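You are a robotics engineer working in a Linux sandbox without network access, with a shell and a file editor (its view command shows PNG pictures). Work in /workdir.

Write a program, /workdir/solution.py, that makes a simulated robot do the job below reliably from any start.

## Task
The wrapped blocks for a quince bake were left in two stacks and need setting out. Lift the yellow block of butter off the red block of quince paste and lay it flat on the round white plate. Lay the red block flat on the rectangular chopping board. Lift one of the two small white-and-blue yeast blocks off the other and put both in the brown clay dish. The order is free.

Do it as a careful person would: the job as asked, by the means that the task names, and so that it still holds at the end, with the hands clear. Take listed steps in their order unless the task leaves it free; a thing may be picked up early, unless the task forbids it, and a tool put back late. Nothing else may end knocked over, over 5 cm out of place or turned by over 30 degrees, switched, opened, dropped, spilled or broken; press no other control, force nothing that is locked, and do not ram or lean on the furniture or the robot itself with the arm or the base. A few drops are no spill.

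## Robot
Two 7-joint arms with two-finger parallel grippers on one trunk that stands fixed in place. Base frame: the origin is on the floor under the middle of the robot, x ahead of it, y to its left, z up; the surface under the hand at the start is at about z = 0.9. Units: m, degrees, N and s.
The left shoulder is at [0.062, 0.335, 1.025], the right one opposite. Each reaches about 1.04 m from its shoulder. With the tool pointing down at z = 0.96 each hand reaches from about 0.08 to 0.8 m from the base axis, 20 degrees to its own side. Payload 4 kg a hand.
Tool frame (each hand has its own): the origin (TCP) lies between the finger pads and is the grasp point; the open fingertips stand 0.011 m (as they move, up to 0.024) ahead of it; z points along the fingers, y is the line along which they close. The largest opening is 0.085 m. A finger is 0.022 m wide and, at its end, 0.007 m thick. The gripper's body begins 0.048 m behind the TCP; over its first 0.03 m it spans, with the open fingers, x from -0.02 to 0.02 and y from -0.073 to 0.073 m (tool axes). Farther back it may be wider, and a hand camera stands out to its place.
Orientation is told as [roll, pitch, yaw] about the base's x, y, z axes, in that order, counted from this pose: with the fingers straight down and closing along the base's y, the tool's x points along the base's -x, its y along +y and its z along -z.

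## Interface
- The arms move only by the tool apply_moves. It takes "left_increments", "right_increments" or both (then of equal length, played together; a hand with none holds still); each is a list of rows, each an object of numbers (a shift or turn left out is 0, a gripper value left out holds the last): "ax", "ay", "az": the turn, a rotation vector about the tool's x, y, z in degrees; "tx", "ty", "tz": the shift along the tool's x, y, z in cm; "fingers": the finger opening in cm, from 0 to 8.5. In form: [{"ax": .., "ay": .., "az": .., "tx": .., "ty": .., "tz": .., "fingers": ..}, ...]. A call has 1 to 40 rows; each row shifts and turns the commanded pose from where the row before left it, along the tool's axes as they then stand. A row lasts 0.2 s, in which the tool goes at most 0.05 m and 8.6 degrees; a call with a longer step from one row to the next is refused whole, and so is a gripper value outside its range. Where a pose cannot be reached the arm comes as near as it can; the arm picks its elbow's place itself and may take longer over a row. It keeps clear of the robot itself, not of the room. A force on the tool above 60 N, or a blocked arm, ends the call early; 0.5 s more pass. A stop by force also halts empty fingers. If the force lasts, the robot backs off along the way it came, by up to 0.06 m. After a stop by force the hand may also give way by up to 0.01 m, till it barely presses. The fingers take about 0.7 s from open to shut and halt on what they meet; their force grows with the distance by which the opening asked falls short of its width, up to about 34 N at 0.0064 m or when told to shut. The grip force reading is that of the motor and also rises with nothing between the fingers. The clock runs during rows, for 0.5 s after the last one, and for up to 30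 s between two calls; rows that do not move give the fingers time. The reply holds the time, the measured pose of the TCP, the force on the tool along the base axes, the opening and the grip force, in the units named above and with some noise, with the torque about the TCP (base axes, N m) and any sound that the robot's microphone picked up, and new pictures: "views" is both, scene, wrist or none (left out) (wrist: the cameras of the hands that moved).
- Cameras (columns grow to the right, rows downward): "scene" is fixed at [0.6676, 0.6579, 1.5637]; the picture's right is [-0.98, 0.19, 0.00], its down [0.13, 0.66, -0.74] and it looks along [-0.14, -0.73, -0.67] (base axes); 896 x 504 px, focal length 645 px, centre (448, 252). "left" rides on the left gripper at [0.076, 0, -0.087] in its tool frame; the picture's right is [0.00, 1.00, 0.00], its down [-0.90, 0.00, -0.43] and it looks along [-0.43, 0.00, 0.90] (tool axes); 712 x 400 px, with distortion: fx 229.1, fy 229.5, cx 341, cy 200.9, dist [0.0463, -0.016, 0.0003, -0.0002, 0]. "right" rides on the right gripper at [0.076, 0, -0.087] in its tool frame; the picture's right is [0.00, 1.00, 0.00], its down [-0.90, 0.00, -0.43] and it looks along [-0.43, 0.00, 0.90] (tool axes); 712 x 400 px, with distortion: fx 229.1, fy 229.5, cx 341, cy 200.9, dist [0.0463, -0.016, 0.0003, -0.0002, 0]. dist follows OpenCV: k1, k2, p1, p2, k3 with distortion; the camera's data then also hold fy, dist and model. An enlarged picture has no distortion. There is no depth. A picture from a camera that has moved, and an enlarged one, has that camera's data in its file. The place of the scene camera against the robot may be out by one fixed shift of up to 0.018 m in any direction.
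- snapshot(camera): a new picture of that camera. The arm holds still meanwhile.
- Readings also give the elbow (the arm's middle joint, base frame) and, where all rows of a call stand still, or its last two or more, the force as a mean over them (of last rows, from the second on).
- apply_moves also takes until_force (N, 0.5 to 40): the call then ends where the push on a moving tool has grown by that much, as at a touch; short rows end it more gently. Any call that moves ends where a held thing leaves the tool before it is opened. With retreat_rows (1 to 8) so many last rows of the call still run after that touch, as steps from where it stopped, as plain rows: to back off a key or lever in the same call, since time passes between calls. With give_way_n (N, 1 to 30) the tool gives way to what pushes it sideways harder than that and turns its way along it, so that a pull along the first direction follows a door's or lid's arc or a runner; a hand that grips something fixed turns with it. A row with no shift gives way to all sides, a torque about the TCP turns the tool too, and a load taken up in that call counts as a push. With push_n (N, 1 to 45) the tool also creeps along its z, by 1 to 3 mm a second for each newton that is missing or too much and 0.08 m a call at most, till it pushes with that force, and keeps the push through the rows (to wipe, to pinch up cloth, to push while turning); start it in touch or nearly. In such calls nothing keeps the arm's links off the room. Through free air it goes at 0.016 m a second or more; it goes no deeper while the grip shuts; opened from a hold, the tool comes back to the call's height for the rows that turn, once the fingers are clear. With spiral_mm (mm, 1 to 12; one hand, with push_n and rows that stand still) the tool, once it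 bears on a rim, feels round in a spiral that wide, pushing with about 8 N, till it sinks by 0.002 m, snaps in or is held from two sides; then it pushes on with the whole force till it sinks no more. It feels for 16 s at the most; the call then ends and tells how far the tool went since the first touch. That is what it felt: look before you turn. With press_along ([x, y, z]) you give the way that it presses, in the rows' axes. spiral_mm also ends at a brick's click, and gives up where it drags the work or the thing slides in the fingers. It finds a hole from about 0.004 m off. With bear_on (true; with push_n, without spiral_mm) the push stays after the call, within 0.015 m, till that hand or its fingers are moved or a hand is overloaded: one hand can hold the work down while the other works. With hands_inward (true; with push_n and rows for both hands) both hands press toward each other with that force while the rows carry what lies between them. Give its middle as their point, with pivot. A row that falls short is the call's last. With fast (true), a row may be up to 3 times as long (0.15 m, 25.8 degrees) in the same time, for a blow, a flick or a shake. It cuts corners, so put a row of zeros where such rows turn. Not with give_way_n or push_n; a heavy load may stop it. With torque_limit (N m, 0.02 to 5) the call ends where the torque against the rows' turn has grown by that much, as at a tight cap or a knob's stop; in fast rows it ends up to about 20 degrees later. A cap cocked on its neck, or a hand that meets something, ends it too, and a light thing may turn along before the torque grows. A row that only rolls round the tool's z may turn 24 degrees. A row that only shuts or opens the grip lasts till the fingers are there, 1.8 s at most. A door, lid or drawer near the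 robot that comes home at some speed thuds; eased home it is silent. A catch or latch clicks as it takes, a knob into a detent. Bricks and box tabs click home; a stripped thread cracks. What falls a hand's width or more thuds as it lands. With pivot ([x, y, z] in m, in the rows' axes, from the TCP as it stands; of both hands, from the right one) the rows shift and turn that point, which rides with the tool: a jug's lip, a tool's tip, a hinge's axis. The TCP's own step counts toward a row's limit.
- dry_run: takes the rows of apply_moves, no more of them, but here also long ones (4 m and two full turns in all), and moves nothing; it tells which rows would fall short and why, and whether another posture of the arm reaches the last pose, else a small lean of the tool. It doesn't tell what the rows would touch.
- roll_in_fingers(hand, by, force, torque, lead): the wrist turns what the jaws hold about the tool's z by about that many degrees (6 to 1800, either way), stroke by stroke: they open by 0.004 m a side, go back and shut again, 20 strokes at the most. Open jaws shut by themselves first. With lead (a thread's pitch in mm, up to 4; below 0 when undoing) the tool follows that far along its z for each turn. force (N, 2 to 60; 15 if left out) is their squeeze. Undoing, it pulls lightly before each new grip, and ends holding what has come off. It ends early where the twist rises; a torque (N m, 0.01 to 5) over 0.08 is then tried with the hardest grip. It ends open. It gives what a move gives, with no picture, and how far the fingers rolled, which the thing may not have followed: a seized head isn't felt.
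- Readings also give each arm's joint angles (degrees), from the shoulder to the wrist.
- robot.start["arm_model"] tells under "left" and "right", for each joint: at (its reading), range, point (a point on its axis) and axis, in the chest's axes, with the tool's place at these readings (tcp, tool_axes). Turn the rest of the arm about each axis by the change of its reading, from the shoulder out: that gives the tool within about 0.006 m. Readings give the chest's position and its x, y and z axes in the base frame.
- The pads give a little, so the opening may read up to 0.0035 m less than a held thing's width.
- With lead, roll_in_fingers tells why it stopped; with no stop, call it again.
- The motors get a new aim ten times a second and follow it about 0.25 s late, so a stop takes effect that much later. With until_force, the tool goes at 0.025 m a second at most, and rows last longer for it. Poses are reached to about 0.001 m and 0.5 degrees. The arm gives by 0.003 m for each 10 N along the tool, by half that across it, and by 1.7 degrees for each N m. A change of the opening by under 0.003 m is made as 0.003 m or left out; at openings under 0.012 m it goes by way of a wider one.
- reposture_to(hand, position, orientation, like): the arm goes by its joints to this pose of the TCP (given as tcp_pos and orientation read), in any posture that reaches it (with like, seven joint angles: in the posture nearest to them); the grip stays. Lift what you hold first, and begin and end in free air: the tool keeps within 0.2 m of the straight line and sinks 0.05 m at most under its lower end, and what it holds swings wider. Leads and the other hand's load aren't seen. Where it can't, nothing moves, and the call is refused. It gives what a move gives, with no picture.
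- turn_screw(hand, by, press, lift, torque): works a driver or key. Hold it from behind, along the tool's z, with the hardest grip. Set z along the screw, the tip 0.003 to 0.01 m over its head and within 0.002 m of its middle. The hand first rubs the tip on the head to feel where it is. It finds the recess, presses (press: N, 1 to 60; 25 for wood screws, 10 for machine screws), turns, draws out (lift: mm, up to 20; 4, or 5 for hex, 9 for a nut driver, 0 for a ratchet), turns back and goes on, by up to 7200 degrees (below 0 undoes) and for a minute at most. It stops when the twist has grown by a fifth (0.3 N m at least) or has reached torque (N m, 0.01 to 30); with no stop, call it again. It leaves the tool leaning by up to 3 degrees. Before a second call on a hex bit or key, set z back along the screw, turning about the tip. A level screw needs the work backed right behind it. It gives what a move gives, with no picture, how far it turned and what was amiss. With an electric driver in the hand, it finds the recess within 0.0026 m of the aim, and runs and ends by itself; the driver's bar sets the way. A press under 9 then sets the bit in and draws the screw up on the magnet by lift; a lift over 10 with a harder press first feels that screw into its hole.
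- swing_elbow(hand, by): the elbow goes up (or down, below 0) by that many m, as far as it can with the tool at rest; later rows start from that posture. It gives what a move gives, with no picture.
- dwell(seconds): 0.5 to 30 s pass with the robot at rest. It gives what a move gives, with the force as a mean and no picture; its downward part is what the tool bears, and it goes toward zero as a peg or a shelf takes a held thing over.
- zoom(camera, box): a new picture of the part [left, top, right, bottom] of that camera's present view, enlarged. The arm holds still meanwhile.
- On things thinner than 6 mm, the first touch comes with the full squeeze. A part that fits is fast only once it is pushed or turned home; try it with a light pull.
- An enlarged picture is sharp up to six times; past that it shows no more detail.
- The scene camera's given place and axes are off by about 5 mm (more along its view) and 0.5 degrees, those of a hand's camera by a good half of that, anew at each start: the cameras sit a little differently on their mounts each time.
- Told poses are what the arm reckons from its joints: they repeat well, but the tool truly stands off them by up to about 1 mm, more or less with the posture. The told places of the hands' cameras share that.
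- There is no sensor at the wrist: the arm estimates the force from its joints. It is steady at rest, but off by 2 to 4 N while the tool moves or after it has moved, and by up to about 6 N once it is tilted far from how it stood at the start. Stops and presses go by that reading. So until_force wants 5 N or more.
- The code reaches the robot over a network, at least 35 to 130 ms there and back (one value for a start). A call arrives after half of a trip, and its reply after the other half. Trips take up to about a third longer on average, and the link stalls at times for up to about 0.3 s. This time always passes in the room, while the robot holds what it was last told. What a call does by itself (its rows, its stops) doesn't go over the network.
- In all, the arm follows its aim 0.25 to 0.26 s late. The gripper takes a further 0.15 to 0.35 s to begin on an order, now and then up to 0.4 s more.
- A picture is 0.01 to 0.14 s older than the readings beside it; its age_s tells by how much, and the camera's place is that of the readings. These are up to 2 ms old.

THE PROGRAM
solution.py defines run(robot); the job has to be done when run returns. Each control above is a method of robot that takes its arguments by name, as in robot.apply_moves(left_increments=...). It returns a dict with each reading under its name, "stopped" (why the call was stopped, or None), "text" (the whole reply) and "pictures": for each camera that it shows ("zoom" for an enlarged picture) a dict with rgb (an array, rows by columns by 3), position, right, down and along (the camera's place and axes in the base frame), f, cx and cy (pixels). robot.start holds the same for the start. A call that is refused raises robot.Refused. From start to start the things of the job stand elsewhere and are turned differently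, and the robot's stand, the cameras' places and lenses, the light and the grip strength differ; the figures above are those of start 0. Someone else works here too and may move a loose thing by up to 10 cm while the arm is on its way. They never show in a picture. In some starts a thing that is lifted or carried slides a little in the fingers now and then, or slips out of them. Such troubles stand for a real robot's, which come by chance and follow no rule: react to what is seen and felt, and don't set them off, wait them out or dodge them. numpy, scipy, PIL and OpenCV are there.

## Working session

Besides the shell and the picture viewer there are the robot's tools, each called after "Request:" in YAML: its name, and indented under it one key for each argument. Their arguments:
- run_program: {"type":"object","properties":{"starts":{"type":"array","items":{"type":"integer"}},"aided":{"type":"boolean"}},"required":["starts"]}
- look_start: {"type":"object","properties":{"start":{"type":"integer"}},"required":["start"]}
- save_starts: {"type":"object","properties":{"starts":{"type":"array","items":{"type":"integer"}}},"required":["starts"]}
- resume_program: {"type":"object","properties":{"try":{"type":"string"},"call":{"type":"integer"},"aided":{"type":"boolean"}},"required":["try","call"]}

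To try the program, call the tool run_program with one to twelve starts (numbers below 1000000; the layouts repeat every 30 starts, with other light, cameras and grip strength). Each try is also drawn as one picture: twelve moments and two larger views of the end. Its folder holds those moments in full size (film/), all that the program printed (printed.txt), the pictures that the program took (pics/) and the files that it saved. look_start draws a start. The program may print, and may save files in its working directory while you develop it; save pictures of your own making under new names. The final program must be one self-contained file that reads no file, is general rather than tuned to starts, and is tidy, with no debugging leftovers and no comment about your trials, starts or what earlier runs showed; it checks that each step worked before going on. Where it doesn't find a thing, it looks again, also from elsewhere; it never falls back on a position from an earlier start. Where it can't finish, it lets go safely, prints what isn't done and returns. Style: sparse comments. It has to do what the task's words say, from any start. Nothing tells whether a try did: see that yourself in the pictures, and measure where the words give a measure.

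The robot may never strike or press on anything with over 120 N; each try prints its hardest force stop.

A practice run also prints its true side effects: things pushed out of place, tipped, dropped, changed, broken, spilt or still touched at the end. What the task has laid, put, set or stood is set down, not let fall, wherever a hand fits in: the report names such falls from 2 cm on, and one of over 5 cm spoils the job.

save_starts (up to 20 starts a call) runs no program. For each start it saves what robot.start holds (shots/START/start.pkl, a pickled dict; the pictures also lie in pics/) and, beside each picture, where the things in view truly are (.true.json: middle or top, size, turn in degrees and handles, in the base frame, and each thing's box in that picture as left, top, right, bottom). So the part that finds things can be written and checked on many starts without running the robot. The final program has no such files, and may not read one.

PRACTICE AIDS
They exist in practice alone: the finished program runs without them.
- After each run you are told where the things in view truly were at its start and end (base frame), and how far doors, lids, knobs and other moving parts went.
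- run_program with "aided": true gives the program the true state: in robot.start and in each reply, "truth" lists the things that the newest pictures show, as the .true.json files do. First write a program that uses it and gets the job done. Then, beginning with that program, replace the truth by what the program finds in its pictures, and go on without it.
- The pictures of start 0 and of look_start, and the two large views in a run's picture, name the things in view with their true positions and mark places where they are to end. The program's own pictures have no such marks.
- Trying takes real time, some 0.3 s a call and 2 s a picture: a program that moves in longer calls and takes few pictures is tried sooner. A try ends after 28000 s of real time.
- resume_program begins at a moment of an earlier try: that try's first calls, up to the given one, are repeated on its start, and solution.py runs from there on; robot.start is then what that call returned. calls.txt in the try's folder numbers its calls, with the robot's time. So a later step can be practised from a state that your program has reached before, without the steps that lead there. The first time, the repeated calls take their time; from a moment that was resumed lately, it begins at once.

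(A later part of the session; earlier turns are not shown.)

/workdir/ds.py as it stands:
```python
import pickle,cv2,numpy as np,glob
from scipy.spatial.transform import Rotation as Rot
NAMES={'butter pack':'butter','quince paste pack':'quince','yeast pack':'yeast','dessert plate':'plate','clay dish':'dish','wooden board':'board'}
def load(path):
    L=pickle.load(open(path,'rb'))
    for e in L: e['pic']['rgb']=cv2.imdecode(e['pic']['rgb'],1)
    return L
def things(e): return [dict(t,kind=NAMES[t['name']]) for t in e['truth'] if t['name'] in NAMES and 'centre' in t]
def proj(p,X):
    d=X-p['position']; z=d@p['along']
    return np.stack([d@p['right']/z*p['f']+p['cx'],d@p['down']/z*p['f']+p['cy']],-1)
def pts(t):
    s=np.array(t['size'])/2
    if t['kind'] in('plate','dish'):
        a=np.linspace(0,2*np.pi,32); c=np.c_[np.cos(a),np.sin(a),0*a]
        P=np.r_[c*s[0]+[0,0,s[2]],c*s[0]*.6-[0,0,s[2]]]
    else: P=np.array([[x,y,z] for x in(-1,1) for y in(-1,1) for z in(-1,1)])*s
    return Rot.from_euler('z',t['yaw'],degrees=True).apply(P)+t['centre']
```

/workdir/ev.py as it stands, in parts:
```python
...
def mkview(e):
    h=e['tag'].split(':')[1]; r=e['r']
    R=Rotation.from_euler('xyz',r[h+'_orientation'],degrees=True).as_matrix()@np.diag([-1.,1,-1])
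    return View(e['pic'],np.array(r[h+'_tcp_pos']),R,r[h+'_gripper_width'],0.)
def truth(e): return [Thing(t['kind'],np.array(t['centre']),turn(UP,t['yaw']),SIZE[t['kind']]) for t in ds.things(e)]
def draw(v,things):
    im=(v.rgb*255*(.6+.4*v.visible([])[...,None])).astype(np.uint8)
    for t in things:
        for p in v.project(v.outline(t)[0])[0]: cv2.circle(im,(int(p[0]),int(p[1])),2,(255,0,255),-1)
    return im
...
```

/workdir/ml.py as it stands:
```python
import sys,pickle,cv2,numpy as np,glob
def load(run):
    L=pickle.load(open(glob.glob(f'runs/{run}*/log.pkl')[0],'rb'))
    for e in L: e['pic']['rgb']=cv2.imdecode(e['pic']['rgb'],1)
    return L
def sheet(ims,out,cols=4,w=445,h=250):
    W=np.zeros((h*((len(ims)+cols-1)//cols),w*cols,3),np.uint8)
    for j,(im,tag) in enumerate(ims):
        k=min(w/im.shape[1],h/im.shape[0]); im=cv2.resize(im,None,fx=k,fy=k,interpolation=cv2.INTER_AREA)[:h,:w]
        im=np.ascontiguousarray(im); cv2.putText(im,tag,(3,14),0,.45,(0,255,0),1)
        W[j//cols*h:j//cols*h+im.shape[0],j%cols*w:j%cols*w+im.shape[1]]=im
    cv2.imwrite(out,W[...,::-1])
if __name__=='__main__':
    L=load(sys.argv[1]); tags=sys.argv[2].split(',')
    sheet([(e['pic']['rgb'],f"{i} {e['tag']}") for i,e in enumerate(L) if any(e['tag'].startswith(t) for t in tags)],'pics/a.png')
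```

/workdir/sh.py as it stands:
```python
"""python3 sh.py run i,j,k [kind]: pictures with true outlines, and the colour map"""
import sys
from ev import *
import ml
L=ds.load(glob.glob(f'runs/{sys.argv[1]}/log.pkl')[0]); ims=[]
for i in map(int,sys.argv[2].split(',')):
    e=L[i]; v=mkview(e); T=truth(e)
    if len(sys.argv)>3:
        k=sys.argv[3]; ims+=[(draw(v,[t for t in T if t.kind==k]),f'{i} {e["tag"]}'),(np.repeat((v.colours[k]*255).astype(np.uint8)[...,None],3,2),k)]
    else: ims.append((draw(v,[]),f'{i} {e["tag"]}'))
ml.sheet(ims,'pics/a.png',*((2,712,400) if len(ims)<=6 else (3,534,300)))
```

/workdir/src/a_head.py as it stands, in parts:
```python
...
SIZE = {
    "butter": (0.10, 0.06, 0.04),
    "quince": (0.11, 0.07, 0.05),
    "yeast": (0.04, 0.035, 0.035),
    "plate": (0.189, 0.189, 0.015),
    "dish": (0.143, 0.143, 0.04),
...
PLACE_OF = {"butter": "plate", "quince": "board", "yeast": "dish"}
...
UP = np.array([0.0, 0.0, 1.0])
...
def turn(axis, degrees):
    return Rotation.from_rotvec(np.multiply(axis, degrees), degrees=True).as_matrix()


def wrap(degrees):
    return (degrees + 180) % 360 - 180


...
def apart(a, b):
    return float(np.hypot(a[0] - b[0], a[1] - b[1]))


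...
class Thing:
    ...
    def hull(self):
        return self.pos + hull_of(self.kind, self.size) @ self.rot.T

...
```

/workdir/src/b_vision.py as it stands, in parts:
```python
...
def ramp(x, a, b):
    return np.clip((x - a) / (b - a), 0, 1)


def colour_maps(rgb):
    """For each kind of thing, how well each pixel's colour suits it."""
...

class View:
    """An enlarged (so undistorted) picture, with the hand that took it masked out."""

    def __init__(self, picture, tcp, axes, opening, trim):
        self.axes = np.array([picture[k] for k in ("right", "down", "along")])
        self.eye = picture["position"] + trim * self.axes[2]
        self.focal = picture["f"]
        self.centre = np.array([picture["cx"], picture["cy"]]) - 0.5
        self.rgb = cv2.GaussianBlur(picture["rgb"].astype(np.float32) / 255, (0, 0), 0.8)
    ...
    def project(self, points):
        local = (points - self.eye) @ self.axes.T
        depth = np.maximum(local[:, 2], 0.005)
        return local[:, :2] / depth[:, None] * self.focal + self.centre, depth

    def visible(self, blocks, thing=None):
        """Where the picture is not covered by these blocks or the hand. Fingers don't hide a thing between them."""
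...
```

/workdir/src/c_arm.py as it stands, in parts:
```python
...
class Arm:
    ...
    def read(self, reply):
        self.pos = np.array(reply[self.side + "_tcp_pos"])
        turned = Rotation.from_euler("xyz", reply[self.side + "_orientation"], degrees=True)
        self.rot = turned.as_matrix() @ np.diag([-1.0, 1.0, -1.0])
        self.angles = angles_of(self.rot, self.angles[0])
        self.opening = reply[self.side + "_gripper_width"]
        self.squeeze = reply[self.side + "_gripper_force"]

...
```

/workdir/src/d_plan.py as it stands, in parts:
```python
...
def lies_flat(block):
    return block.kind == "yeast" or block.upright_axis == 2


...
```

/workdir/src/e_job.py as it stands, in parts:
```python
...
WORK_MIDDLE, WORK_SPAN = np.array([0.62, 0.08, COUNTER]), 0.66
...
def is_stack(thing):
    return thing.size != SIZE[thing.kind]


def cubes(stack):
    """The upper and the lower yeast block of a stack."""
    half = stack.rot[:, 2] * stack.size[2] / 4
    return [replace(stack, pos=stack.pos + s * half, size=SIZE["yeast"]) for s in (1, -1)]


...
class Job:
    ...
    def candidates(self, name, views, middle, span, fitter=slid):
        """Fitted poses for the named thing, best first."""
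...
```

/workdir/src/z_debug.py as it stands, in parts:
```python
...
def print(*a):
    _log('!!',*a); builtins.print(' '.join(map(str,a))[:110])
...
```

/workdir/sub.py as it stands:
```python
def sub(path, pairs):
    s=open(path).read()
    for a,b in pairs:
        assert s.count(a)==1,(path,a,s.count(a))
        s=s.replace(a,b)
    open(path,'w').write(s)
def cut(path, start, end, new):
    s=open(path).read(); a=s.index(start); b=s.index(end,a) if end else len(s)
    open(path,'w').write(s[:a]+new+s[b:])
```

```bash
cd /workdir && python3 sh.py 010_start15 2,3 butter
```

```text
(no output)
```

View /workdir/pics/a.png

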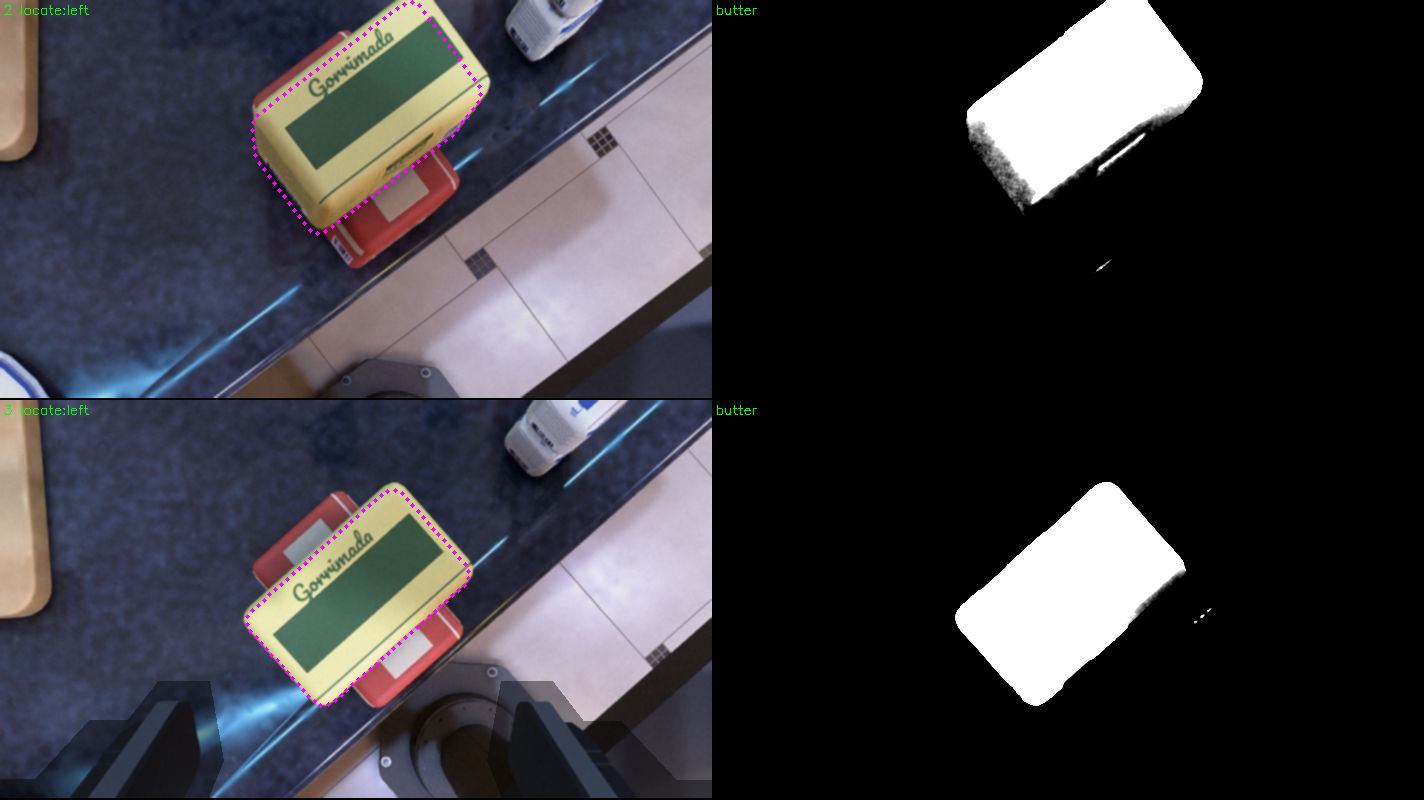

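```bash
cd /workdir && cat > col2.py <<'E'
from ev import *
rng=np.random.default_rng(0)
out={}
for f in sorted(glob.glob('runs/009*/log.pkl')+glob.glob('runs/010*/log.pkl')):
    L=ds.load(f)
    for i,e in enumerate(L):
        if not e['tag'].startswith(('locate','survey')): continue
        v=mkview(e); T=truth(e); raw=ds.things(e)
        if any(t['tilt']>3 for t in raw): continue
        lab=np.zeros(v.rgb.shape[:2],np.uint8); 
        order=sorted(range(len(T)),key=lambda j:T[j].top)
        for j in order:
            t=T[j]; m=np.zeros_like(lab); cv2.fillConvexPoly(m,cv2.convexHull(v.project(t.hull())[0].astype(np.int32)),1)
            r=max(3,int(0.005*v.focal/np.linalg.norm(t.pos-v.eye))); k=np.ones((2*r+1,2*r+1),np.uint8)
            lab[cv2.dilate(m,k)>0]=255; lab[cv2.erode(m,k)>0]=j+1
        lab[v.visible([])<.5]=255
        for j in [-1]+order:
            px=v.rgb[lab==j+1]
            if len(px)>200: out.setdefault('bg' if j<0 else T[j].kind,{}).setdefault(f[5:-8],[]).append(px[rng.choice(len(px),1500)])
import pickle
pickle.dump({k:{s:np.vstack(x) for s,x in d.items()} for k,d in out.items()},open('col2.pkl','wb'))
E
python3 col2.py; cat > col3.py <<'E'
from ev import *
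import pickle
import ml
D=pickle.load(open('col2.pkl','rb'))
ims=[]
for k in ['butter','board','dish','yeast','plate','bg']:
    px=np.vstack(list(D[k].values())); hsv=cv2.cvtColor(px[None],cv2.COLOR_RGB2HSV)[0]
    for mode in (0,):
        im=np.full((300,720,3),128,np.uint8)
        im[(299-hsv[:,1]*299).astype(int),(hsv[:,0]*2).astype(int)%720]=(px*255).astype(np.uint8)
        for h in range(0,360,20): cv2.putText(im,str(h),(h*2,298),0,.3,(0,0,0)); im[290:,h*2]=0
        for s in range(1,10): im[299-30*s,:6]=0
        ims.append((im,k))
ml.sheet(ims,'pics/a.png',2,720,300)
E
python3 col3.py
```

```text
(no output)
```

View /workdir/pics/a.png

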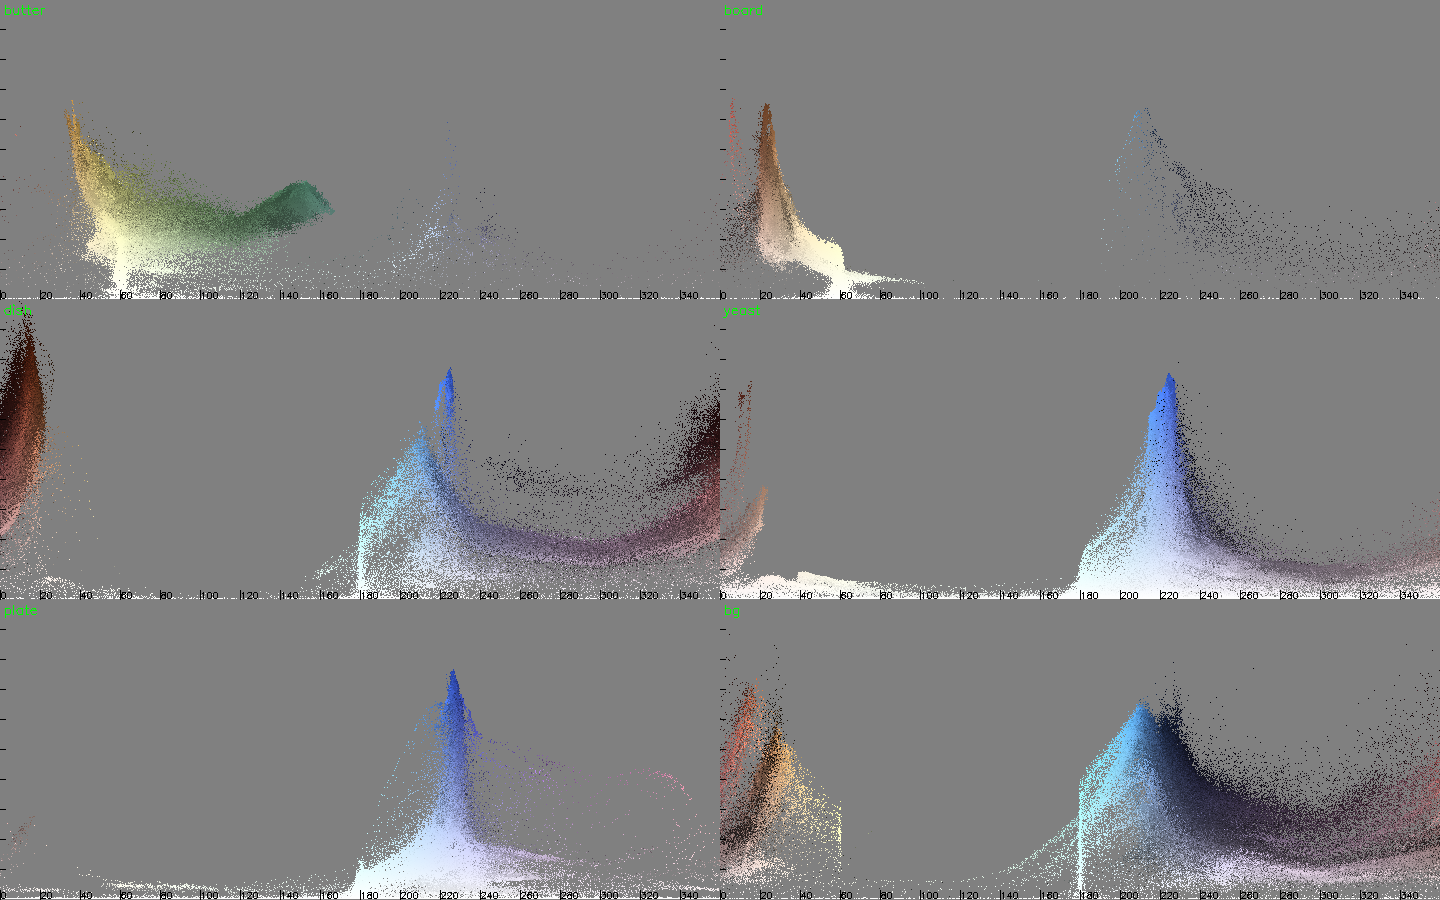

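```bash
cd /workdir && cat > col4.py <<'E'
from ev import *
import pickle
import ml
D=pickle.load(open('col2.pkl','rb'))
ims=[]
for k in ['yeast','bg']:
    px=np.vstack(list(D[k].values())); hsv=cv2.cvtColor(px[None],cv2.COLOR_RGB2HSV)[0]
    m=(hsv[:,0]>214)&(hsv[:,0]<290); px=px[m]; hsv=hsv[m]
    H=np.histogram2d(1-hsv[:,1],hsv[:,2],bins=(100,180),range=((0,1),(0,1)))[0]
    im=cv2.applyColorMap((np.log1p(H)/np.log1p(H.max())*255).astype(np.uint8),cv2.COLORMAP_INFERNO)[...,::-1]
    im=cv2.resize(im,(720,400),interpolation=0).copy()
    for s in range(1,10): im[399-40*s,::4]=255; im[::4,72*s]=255
    ims.append((im,k))
ml.sheet(ims,'pics/a.png',2,720,400)
for s in D['bg']:
    if s not in D['yeast']: continue
    print(s,[ (k,(colour_maps(D[k][s][None])['yeast']>.5).mean().round(2)) for k in('yeast','bg','dish','board') if s in D[k]])
E
python3 col4.py;  grep -v "cpu\|   mv " runs/010_start15/log.txt | cut -c1-150 | sed -n '50,110p' | grep -v cand
```

```text
009_start0 [('yeast', np.float64(0.95)), ('bg', np.float64(0.19)), ('dish', np.float64(0.38)), ('board', np.float64(0.95))]
009_start11 [('yeast', np.float64(0.93)), ('bg', np.float64(0.07)), ('dish', np.float64(0.13)), ('board', np.float64(0.73))]
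009_start12 [('yeast', np.float64(0.94)), ('bg', np.float64(0.09)), ('dish', np.float64(0.27)), ('board', np.float64(0.7))]
009_start5 [('yeast', np.float64(0.68)), ('bg', np.float64(0.08)), ('dish', np.float64(0.09)), ('board', np.float64(0.83))]
010_start0 [('yeast', np.float64(0.97)), ('bg', np.float64(0.2)), ('dish', np.float64(0.45)), ('board', np.float64(0.97))]
010_start1 [('yeast', np.float64(0.98)), ('bg', np.float64(0.16)), ('dish', np.float64(0.12)), ('board', np.float64(0.86))]
010_start12 [('yeast', np.float64(0.95)), ('bg', np.float64(0.11)), ('dish', np.float64(0.27)), ('board', np.float64(0.73))]
010_start14 [('yeast', np.float64(0.91)), ('bg', np.float64(0.1)), ('dish', np.float64(0.2)), ('board', np.float64(0.7))]
010_start15 [('yeast', np.float64(0.7)), ('bg', np.float64(0.2)), ('dish', np.float64(0.13)), ('board', np.float64(0.6))]
010_start17 [('yeast', np.float64(0.96)), ('bg', np.float64(0.1)), ('dish', np.float64(0.03)), ('board', np.float64(0.77))]
010_start7 [('yeast', np.float64(0.87)), ('bg', np.float64(0.09)), ('dish', np.float64(0.28)), ('board', np.float64(0.89))]
010_start8 [('yeast', np.float64(0.9)), ('bg', np.float64(0.1)), ('dish', np.float64(0.16)), ('board', np.float64(0.91))]
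010_start9 [('yeast', np.float64(0.78)), ('bg', np.float64(0.1)), ('dish', np.float64(0.15)), ('board', np.float64(0.73))]
   pic 4 ['leads'] [124, 26, 623, 306]
   pic 5 ['locate'] [189, 0, 583, 221]
   pic 6 ['locate'] [146, 72, 536, 291]
   pic 7 ['leads'] [68, 22, 565, 301]
   pic 8 ['locate'] [192, 0, 582, 219]
   pic 9 ['locate'] [144, 72, 536, 292]
   pic 10 ['leads'] [97, 14, 597, 295]
   pic 11 ['locate'] [190, 0, 584, 221]
   pic 12 ['locate'] [146, 73, 535, 292]
   pic 13 ['locate'] [201, 0, 583, 214]
   pic 14 ['locate'] [151, 75, 533, 289]
   pic 15 ['leads'] [91, 13, 592, 294]
   pic 16 ['leads'] [72, 17, 572, 298]
!! butter: the butter is not to be seen
   pic 17 ['leads'] [68, 21, 567, 301]
   pic 18 ['locate'] [190, 0, 579, 219]
   pic 19 ['locate'] [146, 72, 537, 292]
   pic 20 ['leads'] [98, 13, 598, 295]
   pic 21 ['locate'] [193, 0, 585, 220]
   pic 22 ['locate'] [147, 73, 537, 292]
   pic 23 ['locate'] [198, 0, 580, 214]
```

View /workdir/pics/a.png

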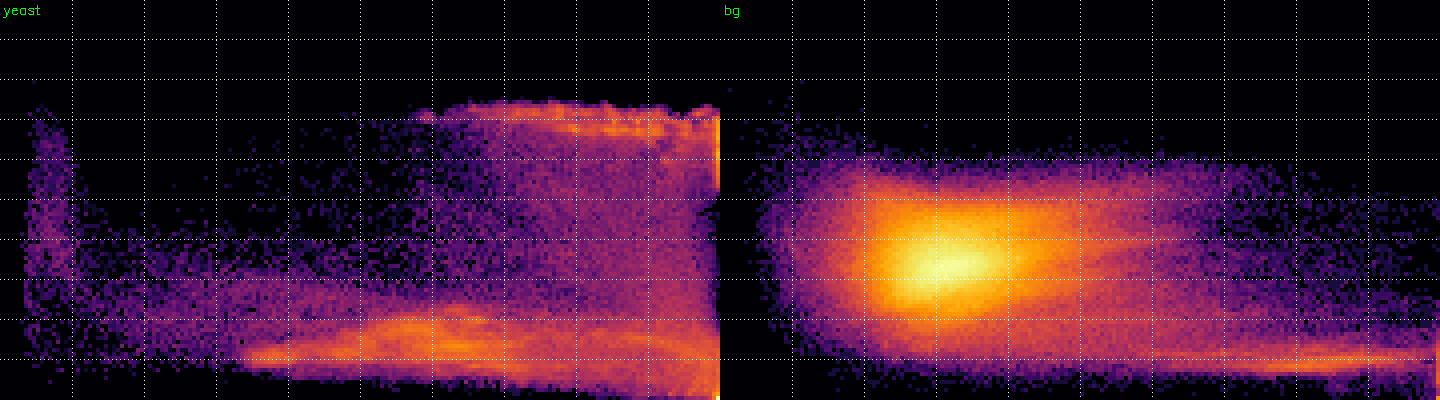

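```bash
cd /workdir && cat > ev2.py <<'E'
"""python3 ev2.py glob [variant]: locate pairs and survey views against the truth"""
import sys
from ev import *
exec(open('src/a_head.py').read()+open('src/b_vision.py').read()+open('src/c_arm.py').read()+open('src/d_plan.py').read()+open('src/e_job.py').read())
if len(sys.argv)>3: exec(open(sys.argv[3]).read())
def mk(e):
    h=e['tag'].split(':')[1]; r=e['r']
    R=Rotation.from_euler('xyz',r[h+'_orientation'],degrees=True).as_matrix()@np.diag([-1.,1,-1])
    return View(e['pic'],np.array(r[h+'_tcp_pos']),R,r[h+'_gripper_width'],0.)
def tr(e): return [(Thing(t['kind'],np.array(t['centre']),turn(UP,t['yaw']),SIZE[t['kind']]),t['tilt']) for t in ds.things(e)]
stats={}
def job(T,skip):
    j=Job.__new__(Job); j.things={}; j.hints={}
    for t in T:
        if t is skip or (t.kind=='yeast'==skip.kind and apart(t.pos,skip.pos)<.015): continue
        j.things[t.kind if t.kind!='yeast' else 'second yeast']=t
    return j
def score(tag,f,i,t,found):
    if not found: print(f,i,tag,t.kind,'NONE'); return
    b=found[0]; b=cubes(b)[0] if is_stack(b) else b
    d=(b.pos-t.pos)*1000; rest=max([x.match for x in found if apart(x.pos,b.pos)>.045]+[0])
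    stats.setdefault((tag,t.kind),[]).append([np.hypot(*d[:2]),abs(d[2]),b.match,rest])
    if np.hypot(*d[:2])>(6 if tag=='locate' else 25) or b.match<(.78 if tag=='locate' else .55) or rest>b.match-.1 or (tag=='locate' and (b.tilt>1 or b.upright_axis!=2)):
        print(f,i,tag,t.kind,d.round(1),'m%.2f'%b.match,'rest%.2f'%rest,'up',b.upright_axis,'tilt%.0f'%b.tilt)
for f in sorted(sum([glob.glob(f'runs/{g}/log.pkl') for g in sys.argv[1].split(',')],[])):
    L=ds.load(f); f=f[5:-8]; i=0; n=0
    while i<len(L)-1:
        e=L[i]
        if e['tag'].startswith('locate') and 'l' in sys.argv[2]:
            n+=1
            if 'start15' in f and 2<n<14: i+=2; continue
            V=[mk(e),mk(L[i+1])]; TT=tr(L[i+1]); T=[t for t,_ in TT]
            c=V[1].eye+V[1].axes[2]*.2
            B=[(t,tl) for t,tl in TT if t.kind in PLACE_OF]
            if B:
                t,tl=min(B,key=lambda b:apart(b[0].pos,c)-b[0].pos[2]*.5)
                moved=min([apart(t.pos,u.pos) for u,_ in tr(e)]+[1])>.003
                if tl<3 and apart(t.pos,c)<.04 and not moved:
                    score('locate',f,i,t,job(T,t).candidates('first yeast' if t.kind=='yeast' else t.kind,V,t.pos,.18,posed))
            i+=2; continue
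        if i==0 and 's' in sys.argv[2]:
            V=[mk(e),mk(L[1])]; T=[t for t,_ in tr(e)+tr(L[1])]
            for k in('plate','board','dish','butter','yeast'):
                t=max([t for t in T if t.kind==k],key=lambda t:t.pos[2]); j=job([],t)
                F=sorted([x for v in V for x in j.candidates('first yeast' if k=='yeast' else k,[v],WORK_MIDDLE,WORK_SPAN)[:4]],key=lambda x:-x.match-.1*lies_flat(x))
                score('survey',f,i,t,F)
        i+=1
np.set_printoptions(suppress=True,precision=2,linewidth=200)
for k,s in sorted(stats.items()): s=np.array(s); print(k,len(s),'mean',s.mean(0),'max',s.max(0),'minmatch',s[:,2].min().round(2))
E
time python3 ev2.py '009*,010*' ls
```

```text
Traceback (most recent call last):
  File "/workdir/ev2.py", line 44, in <module>
    t=max([t for t in T if t.kind==k],key=lambda t:t.pos[2]); j=job([],t)
ValueError: max() iterable argument is empty

real	0m0.661s
user	0m0.780s
sys	0m0.080s
```

```bash
cd /workdir && sed -i "s/t=max(\[t for t in T if t.kind==k\],key=lambda t:t.pos\[2\]); j=job(\[\],t)/t=max([t for t in T if t.kind==k],key=lambda t:t.pos[2],default=None)\n                if t is None: print(f,k,'no truth'); continue\n                j=job([],t)/" ev2.py && time python3 ev2.py '009*,010*' ls
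```

```text
009_start0 plate no truth
009_start0 dish no truth
009_start0 0 survey yeast [-18.3 -18.5  25.5] m0.72 rest0.47 up 2 tilt0
009_start0 63 locate yeast [-1.7 -1.5 -3.9] m0.87 rest0.27 up 2 tilt7
009_start11 2 locate butter [-2.1 -0.   1.3] m0.73 rest0.00 up 2 tilt0
009_start12 plate no truth
009_start12 dish no truth
009_start12 68 locate yeast [ 2.8 -1.3 -2.1] m0.87 rest0.27 up 2 tilt7
009_start12 82 locate yeast [ 3.4 -1.7 -1.6] m0.81 rest0.20 up 2 tilt7
009_start12 93 locate butter [ 1.1 -1.8 -7. ] m0.74 rest0.06 up 2 tilt0
009_start5 plate no truth
009_start5 0 survey butter [ 11.7  26.3 -20. ] m0.65 rest0.54 up 2 tilt0
009_start5 2 locate butter [-1.3  1.1 -0.3] m0.75 rest0.00 up 2 tilt0
010_start0 plate no truth
010_start0 dish no truth
010_start0 0 survey yeast [-21.2 -20.4  25.5] m0.78 rest0.47 up 2 tilt0
010_start0 56 locate yeast [-2.3 -2.3 -4.1] m0.89 rest0.27 up 2 tilt8
010_start1 2 locate butter [ 0.1  0.7 -1.3] m0.77 rest0.00 up 2 tilt0
010_start1 36 locate yeast [ 0.5 -2.7  1.7] m0.68 rest0.00 up 2 tilt0
010_start1 39 locate yeast [ 0.5 -2.5  1.7] m0.77 rest0.55 up 2 tilt0
010_start12 plate no truth
010_start12 dish no truth
010_start12 2 locate butter [-0.  -2.3 -3.7] m0.78 rest0.00 up 2 tilt0
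010_start12 9 locate butter [ 0.7 -2.4 -6.3] m0.73 rest0.00 up 2 tilt0
010_start12 28 locate yeast [ 2.3 -1.7 -1. ] m0.84 rest0.20 up 2 tilt6
010_start12 37 locate yeast [ 3.6 -2.1 -1.9] m0.85 rest0.19 up 2 tilt7
010_start14 dish no truth
010_start14 2 locate butter [-1.6  2.6 -1.7] m0.73 rest0.00 up 2 tilt0
010_start14 39 locate yeast [1.  0.1 7.1] m0.87 rest0.00 up 2 tilt11
010_start15 2 locate butter [ 9.5 -1.6 -3.7] m0.66 rest0.15 up 1 tilt6
010_start15 5 locate butter [ 9.4 -2.2 -3.6] m0.66 rest0.00 up 1 tilt6
010_start15 43 locate butter [ 0.6 -1.6  6.2] m0.76 rest0.12 up 2 tilt0
010_start15 46 locate butter [ 1.1 -2.6  4.9] m0.75 rest0.10 up 2 tilt0
010_start15 59 locate yeast [ 0.  -1.3  0.3] m0.85 rest0.13 up 2 tilt8
010_start15 68 locate yeast [ 1.7 -2.  -2.6] m0.75 rest0.04 up 0 tilt7
010_start15 72 locate butter [ 0.8 -1.5  7.2] m0.72 rest0.00 up 2 tilt0
010_start17 37 locate yeast [-0.8 -0.6  5.4] m0.84 rest0.06 up 0 tilt19
010_start7 dish no truth
010_start7 37 locate yeast [0.8 2.1 0.8] m0.81 rest0.27 up 2 tilt10
010_start8 0 survey board [-0.9 -2.9 -0.5] m0.70 rest0.61 up 2 tilt0
010_start8 dish no truth
010_start8 0 survey butter [  3.5  25.2 -20. ] m0.79 rest0.61 up 2 tilt0
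010_start8 2 locate butter [-2.4 -1.1  1.1] m0.71 rest0.00 up 2 tilt0
010_start8 28 locate yeast [-1.6  0.3  0.8] m0.86 rest0.02 up 2 tilt5
010_start8 37 locate yeast [ 0.1  0.3 -1.1] m0.67 rest0.00 up 2 tilt10
010_start8 40 locate yeast [-0.   0.3 -0.4] m0.75 rest0.02 up 2 tilt9
010_start9 dish no truth
010_start9 0 survey butter [ 14.6  30.  -20. ] m0.64 rest0.57 up 2 tilt0
010_start9 2 locate butter [ 2.3 -0.9 -2.3] m0.69 rest0.00 up 2 tilt0
010_start9 5 locate butter [ 1.9 -1.  -1. ] m0.49 rest0.00 up 2 tilt0
010_start9 8 locate butter [ 11.5  -1.2 -10.3] m0.71 rest0.00 up 1 tilt0
010_start9 33 locate yeast [0.2 0.5 2. ] m0.87 rest0.08 up 2 tilt6
010_start9 42 locate yeast [1.4 0.1 1.1] m0.81 rest0.04 up 2 tilt8
('locate', 'butter') 45 mean [3.07 3.14 0.83 0.05] max [11.55 10.3   0.98  0.58] minmatch 0.49
('locate', 'quince') 24 mean [2.25 2.36 0.94 0.27] max [3.54 6.64 0.98 0.37] minmatch 0.88
('locate', 'yeast') 57 mean [2.39 2.23 0.91 0.21] max [ 4.56 10.52  0.99  0.62] minmatch 0.67
('survey', 'board') 13 mean [4.19 0.5  0.88 0.5 ] max [7.03 0.5  0.96 0.65] minmatch 0.7
('survey', 'butter') 13 mean [13.28 13.85  0.73  0.43] max [33.42 20.    0.83  0.61] minmatch 0.64
('survey', 'dish') 5 mean [3.11 1.   1.07 0.19] max [4.59 1.   1.15 0.3 ] minmatch 0.94
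('survey', 'plate') 8 mean [2.97 2.5  0.95 0.22] max [4.72 2.5  0.99 0.24] minmatch 0.86
('survey', 'yeast') 13 mean [7.37 6.88 0.93 0.19] max [29.42 25.5   0.99  0.59] minmatch 0.72
real	1m20.265s
user	1m20.479s
sys	0m0.288s
```

```bash
cd /workdir && cat > v1.py <<'E'
def colour_maps(rgb):
    """For each kind of thing, how well each pixel's colour suits it."""
    hue, sat, val = cv2.split(cv2.cvtColor(rgb, cv2.COLOR_RGB2HSV))

    def hues(low, high, soft):
        return ramp(abs(wrap(hue - (low + high) / 2)), (high - low) / 2 + soft, (high - low) / 2)

    white = ramp(sat, 0.36, 0.24) * ramp(val, 0.45, 0.65)
    blue = hues(218, 236, 6) * ramp(sat, 0.2, 0.3) * ramp(val + 0.25 * ramp(sat, 0.55, 0.65), 0.55, 0.68)
    wood = hues(28, 62, 6) * ramp(sat, 0.08, 0.14)
    grey = ramp(sat, 0.26, 0.18) * ramp(val, 0.3, 0.48)
    tinted = hues(215, 385, 20) * ramp(sat, 0.4, 0.26) * ramp(rgb[..., 0], 0.4, 0.6)
    yellow = hues(47, 165, 8) * ramp(sat, 0.02, 0.08) + hues(36, 47, 5) * ramp(sat, 0.25, 0.35)
    glaring = ramp(rgb.min(2), 0.9, 0.96) * ramp(rgb[..., 2] - rgb[..., 0], 0.015, 0)
    return {
        "butter": np.maximum(np.minimum(yellow, 1) * ramp(val, 0.12, 0.22), 0.7 * glaring),
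        "quince": hues(-20, 6, 8) * ramp(sat, 0.2, 0.32) * ramp(val, 0.22, 0.36),
        "yeast": np.max([grey, tinted, blue, white * ramp(rgb[..., 0], 0.6, 0.75)], axis=0) * (1 - wood),
        "plate": np.maximum(white, blue),
        "dish": hues(4, 22, 14) * ramp(sat, 0.22, 0.42) * ramp(val, 0.1, 0.25),
        "board": hues(22, 62, 8) * ramp(sat, 0.02, 0.07) * ramp(sat, 0.7, 0.55) * ramp(val, 0.3, 0.45),
    }
E
time python3 ev2.py '009*,010*' ls v1.py | grep -v "no truth"
```

```text
009_start0 52 locate yeast [-3.4 -1.7 -1.9] m0.77 rest0.19 up 2 tilt0
009_start0 63 locate yeast [-1.7 -1.6 -4.4] m0.85 rest0.14 up 2 tilt7
009_start12 82 locate yeast [ 3.  -1.7 -1.2] m0.78 rest0.02 up 2 tilt7
010_start0 42 locate yeast [-4.3 -1.8 -3.3] m0.77 rest0.09 up 2 tilt0
010_start0 56 locate yeast [-2.5 -2.2 -4.2] m0.87 rest0.11 up 2 tilt7
010_start12 28 locate yeast [ 2.3 -1.7 -0.6] m0.86 rest0.16 up 2 tilt7
010_start12 37 locate yeast [ 3.3 -2.1 -1.1] m0.78 rest0.02 up 2 tilt7
010_start14 39 locate yeast [0.8 0.1 7.3] m0.94 rest0.27 up 2 tilt12
010_start15 59 locate yeast [-0.2 -1.3  0.9] m0.89 rest0.08 up 2 tilt9
010_start15 68 locate yeast [ 0.6 -0.4  0.5] m0.77 rest0.06 up 2 tilt8
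010_start17 37 locate yeast [-1.  -0.7  5.5] m0.89 rest0.01 up 0 tilt19
010_start7 37 locate yeast [0.4 2.  0.7] m0.85 rest0.05 up 2 tilt6
010_start8 0 survey board [-0.9 -2.9 -0.5] m0.70 rest0.61 up 2 tilt0
010_start8 37 locate yeast [ 0.1  0.3 -1.2] m0.87 rest0.11 up 2 tilt10
010_start8 40 locate yeast [-0.2  0.3 -0.6] m0.87 rest0.00 up 2 tilt9
010_start9 33 locate yeast [0.  0.5 2.5] m0.88 rest0.09 up 2 tilt7
010_start9 42 locate yeast [1.2 0.  1.4] m0.87 rest0.06 up 2 tilt7
('locate', 'butter') 45 mean [2.47 3.06 0.94 0.05] max [4.12 7.49 0.98 0.58] minmatch 0.87
('locate', 'quince') 24 mean [2.25 2.36 0.94 0.27] max [3.54 6.64 0.98 0.37] minmatch 0.88
('locate', 'yeast') 57 mean [2.35 2.22 0.91 0.18] max [ 4.75 10.29  0.99  0.51] minmatch 0.77
('survey', 'board') 13 mean [4.19 0.5  0.88 0.5 ] max [7.03 0.5  0.96 0.65] minmatch 0.7
('survey', 'butter') 13 mean [5.15 1.54 0.84 0.43] max [15.47 20.    0.9   0.65] minmatch 0.78
('survey', 'dish') 5 mean [3.11 1.   1.07 0.19] max [4.59 1.   1.15 0.3 ] minmatch 0.94
('survey', 'plate') 8 mean [2.95 2.5  0.95 0.22] max [4.74 2.5  0.99 0.25] minmatch 0.86
('survey', 'yeast') 13 mean [7.4  6.88 0.95 0.12] max [17.12 25.5   0.99  0.36] minmatch 0.85
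real	1m25.649s
user	1m25.822s
sys	0m0.339s
```

```bash
cd /workdir && python3 - <<'E'
from sub import *
cut('src/b_vision.py','def colour_maps','class View',open('v1.py').read()+'\n\n')
E
cat > sh2.py <<'E'
import sys
from ev import *
import ml
ims=[]
for a in sys.argv[2:]:
    run,i=a.split(':'); e=ds.load(glob.glob(f'runs/{run}/log.pkl')[0])[int(i)]; v=mkview(e); k=sys.argv[1]
    c=lambda im: im[50:350,206:506]
    ims+=[(c(draw(v,[t for t in truth(e) if t.kind==k])),a),(c(np.repeat((v.colours[k]*255).astype(np.uint8)[...,None],3,2)),k)]
ml.sheet(ims,'pics/a.png',4,360,360)
E
python3 sh2.py yeast 010_start17:37 010_start17:38 010_start14:39 010_start14:40 010_start8:37 010_start8:38
```

```text
(no output)
```

View /workdir/pics/a.png

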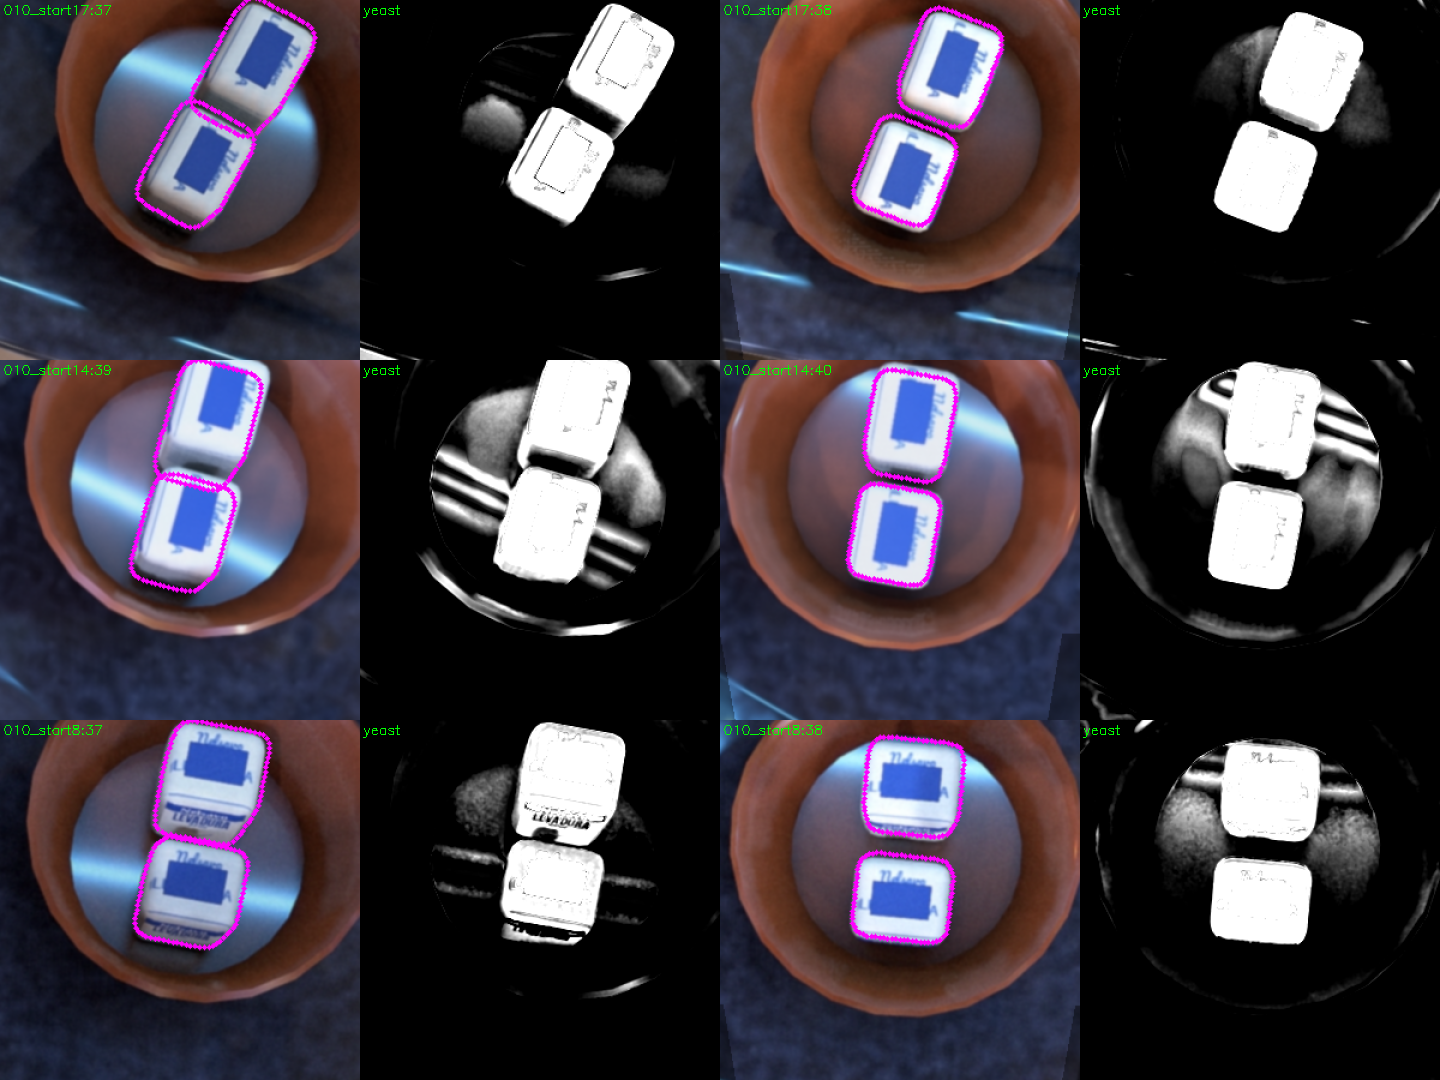

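```bash
cd /workdir && cat runs/009*/log.txt runs/010*/log.txt | grep "refit" | awk '{print $2,$3}' | sort | uniq -c; for f in runs/009*/log.txt runs/010*/log.txt; do grep -v "cand\|cpu\|  mv" $f | awk -v f=$f '/   pic/{p=$2 $3} /refit False/{print f,p,$0}' | cut -c1-170; done; cat runs/009*/log.txt runs/010*/log.txt | grep "refit True \(plate\|board\|dish\)" | sed 's/.*True \([a-z]*\).* m\([0-9.]*\).*/\1 \2/' | sort | awk '{a[$1]=a[$1]" "$2} END{for(k in a) print k, substr(a[k],1,100)}'
```

```text
      1 False dish
      1 False yeast
     39 True board
     79 True dish
     40 True plate
      8 True quince
     39 True yeast
runs/009_start0/log.txt 62['check_load']    refit False dish [ 0.7474 -0.1921  0.92  ] up2 tilt0 yaw-9 m0.79 | err [-3.6 -1.1 -1. ] true yaw156 tilt0 trim 
runs/010_start0/log.txt 25['locate']    refit False yeast [ 0.5588 -0.0904  0.9425] up2 tilt0 yaw-102 m0.78 | err [-21.2 -20.4  -9.5] true yaw-90 tilt0 
dish  0.72 0.79 0.84 0.84 0.84 0.85 0.85 0.85 0.86 0.87 0.88 0.89 0.89 0.90 0.90 0.90 0.90 0.91 0.92 0.93
board  0.85 0.85 0.88 0.89 0.96 0.97 0.98 0.98 0.98 0.98 0.98 0.98 0.99 0.99 0.99 0.99 0.99 0.99 0.99 1.00
plate  0.77 0.84 0.84 0.87 0.89 0.89 0.89 0.91 0.91 0.91 0.92 0.93 0.93 0.94 0.95 0.95 0.95 0.95 0.95 0.96
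```

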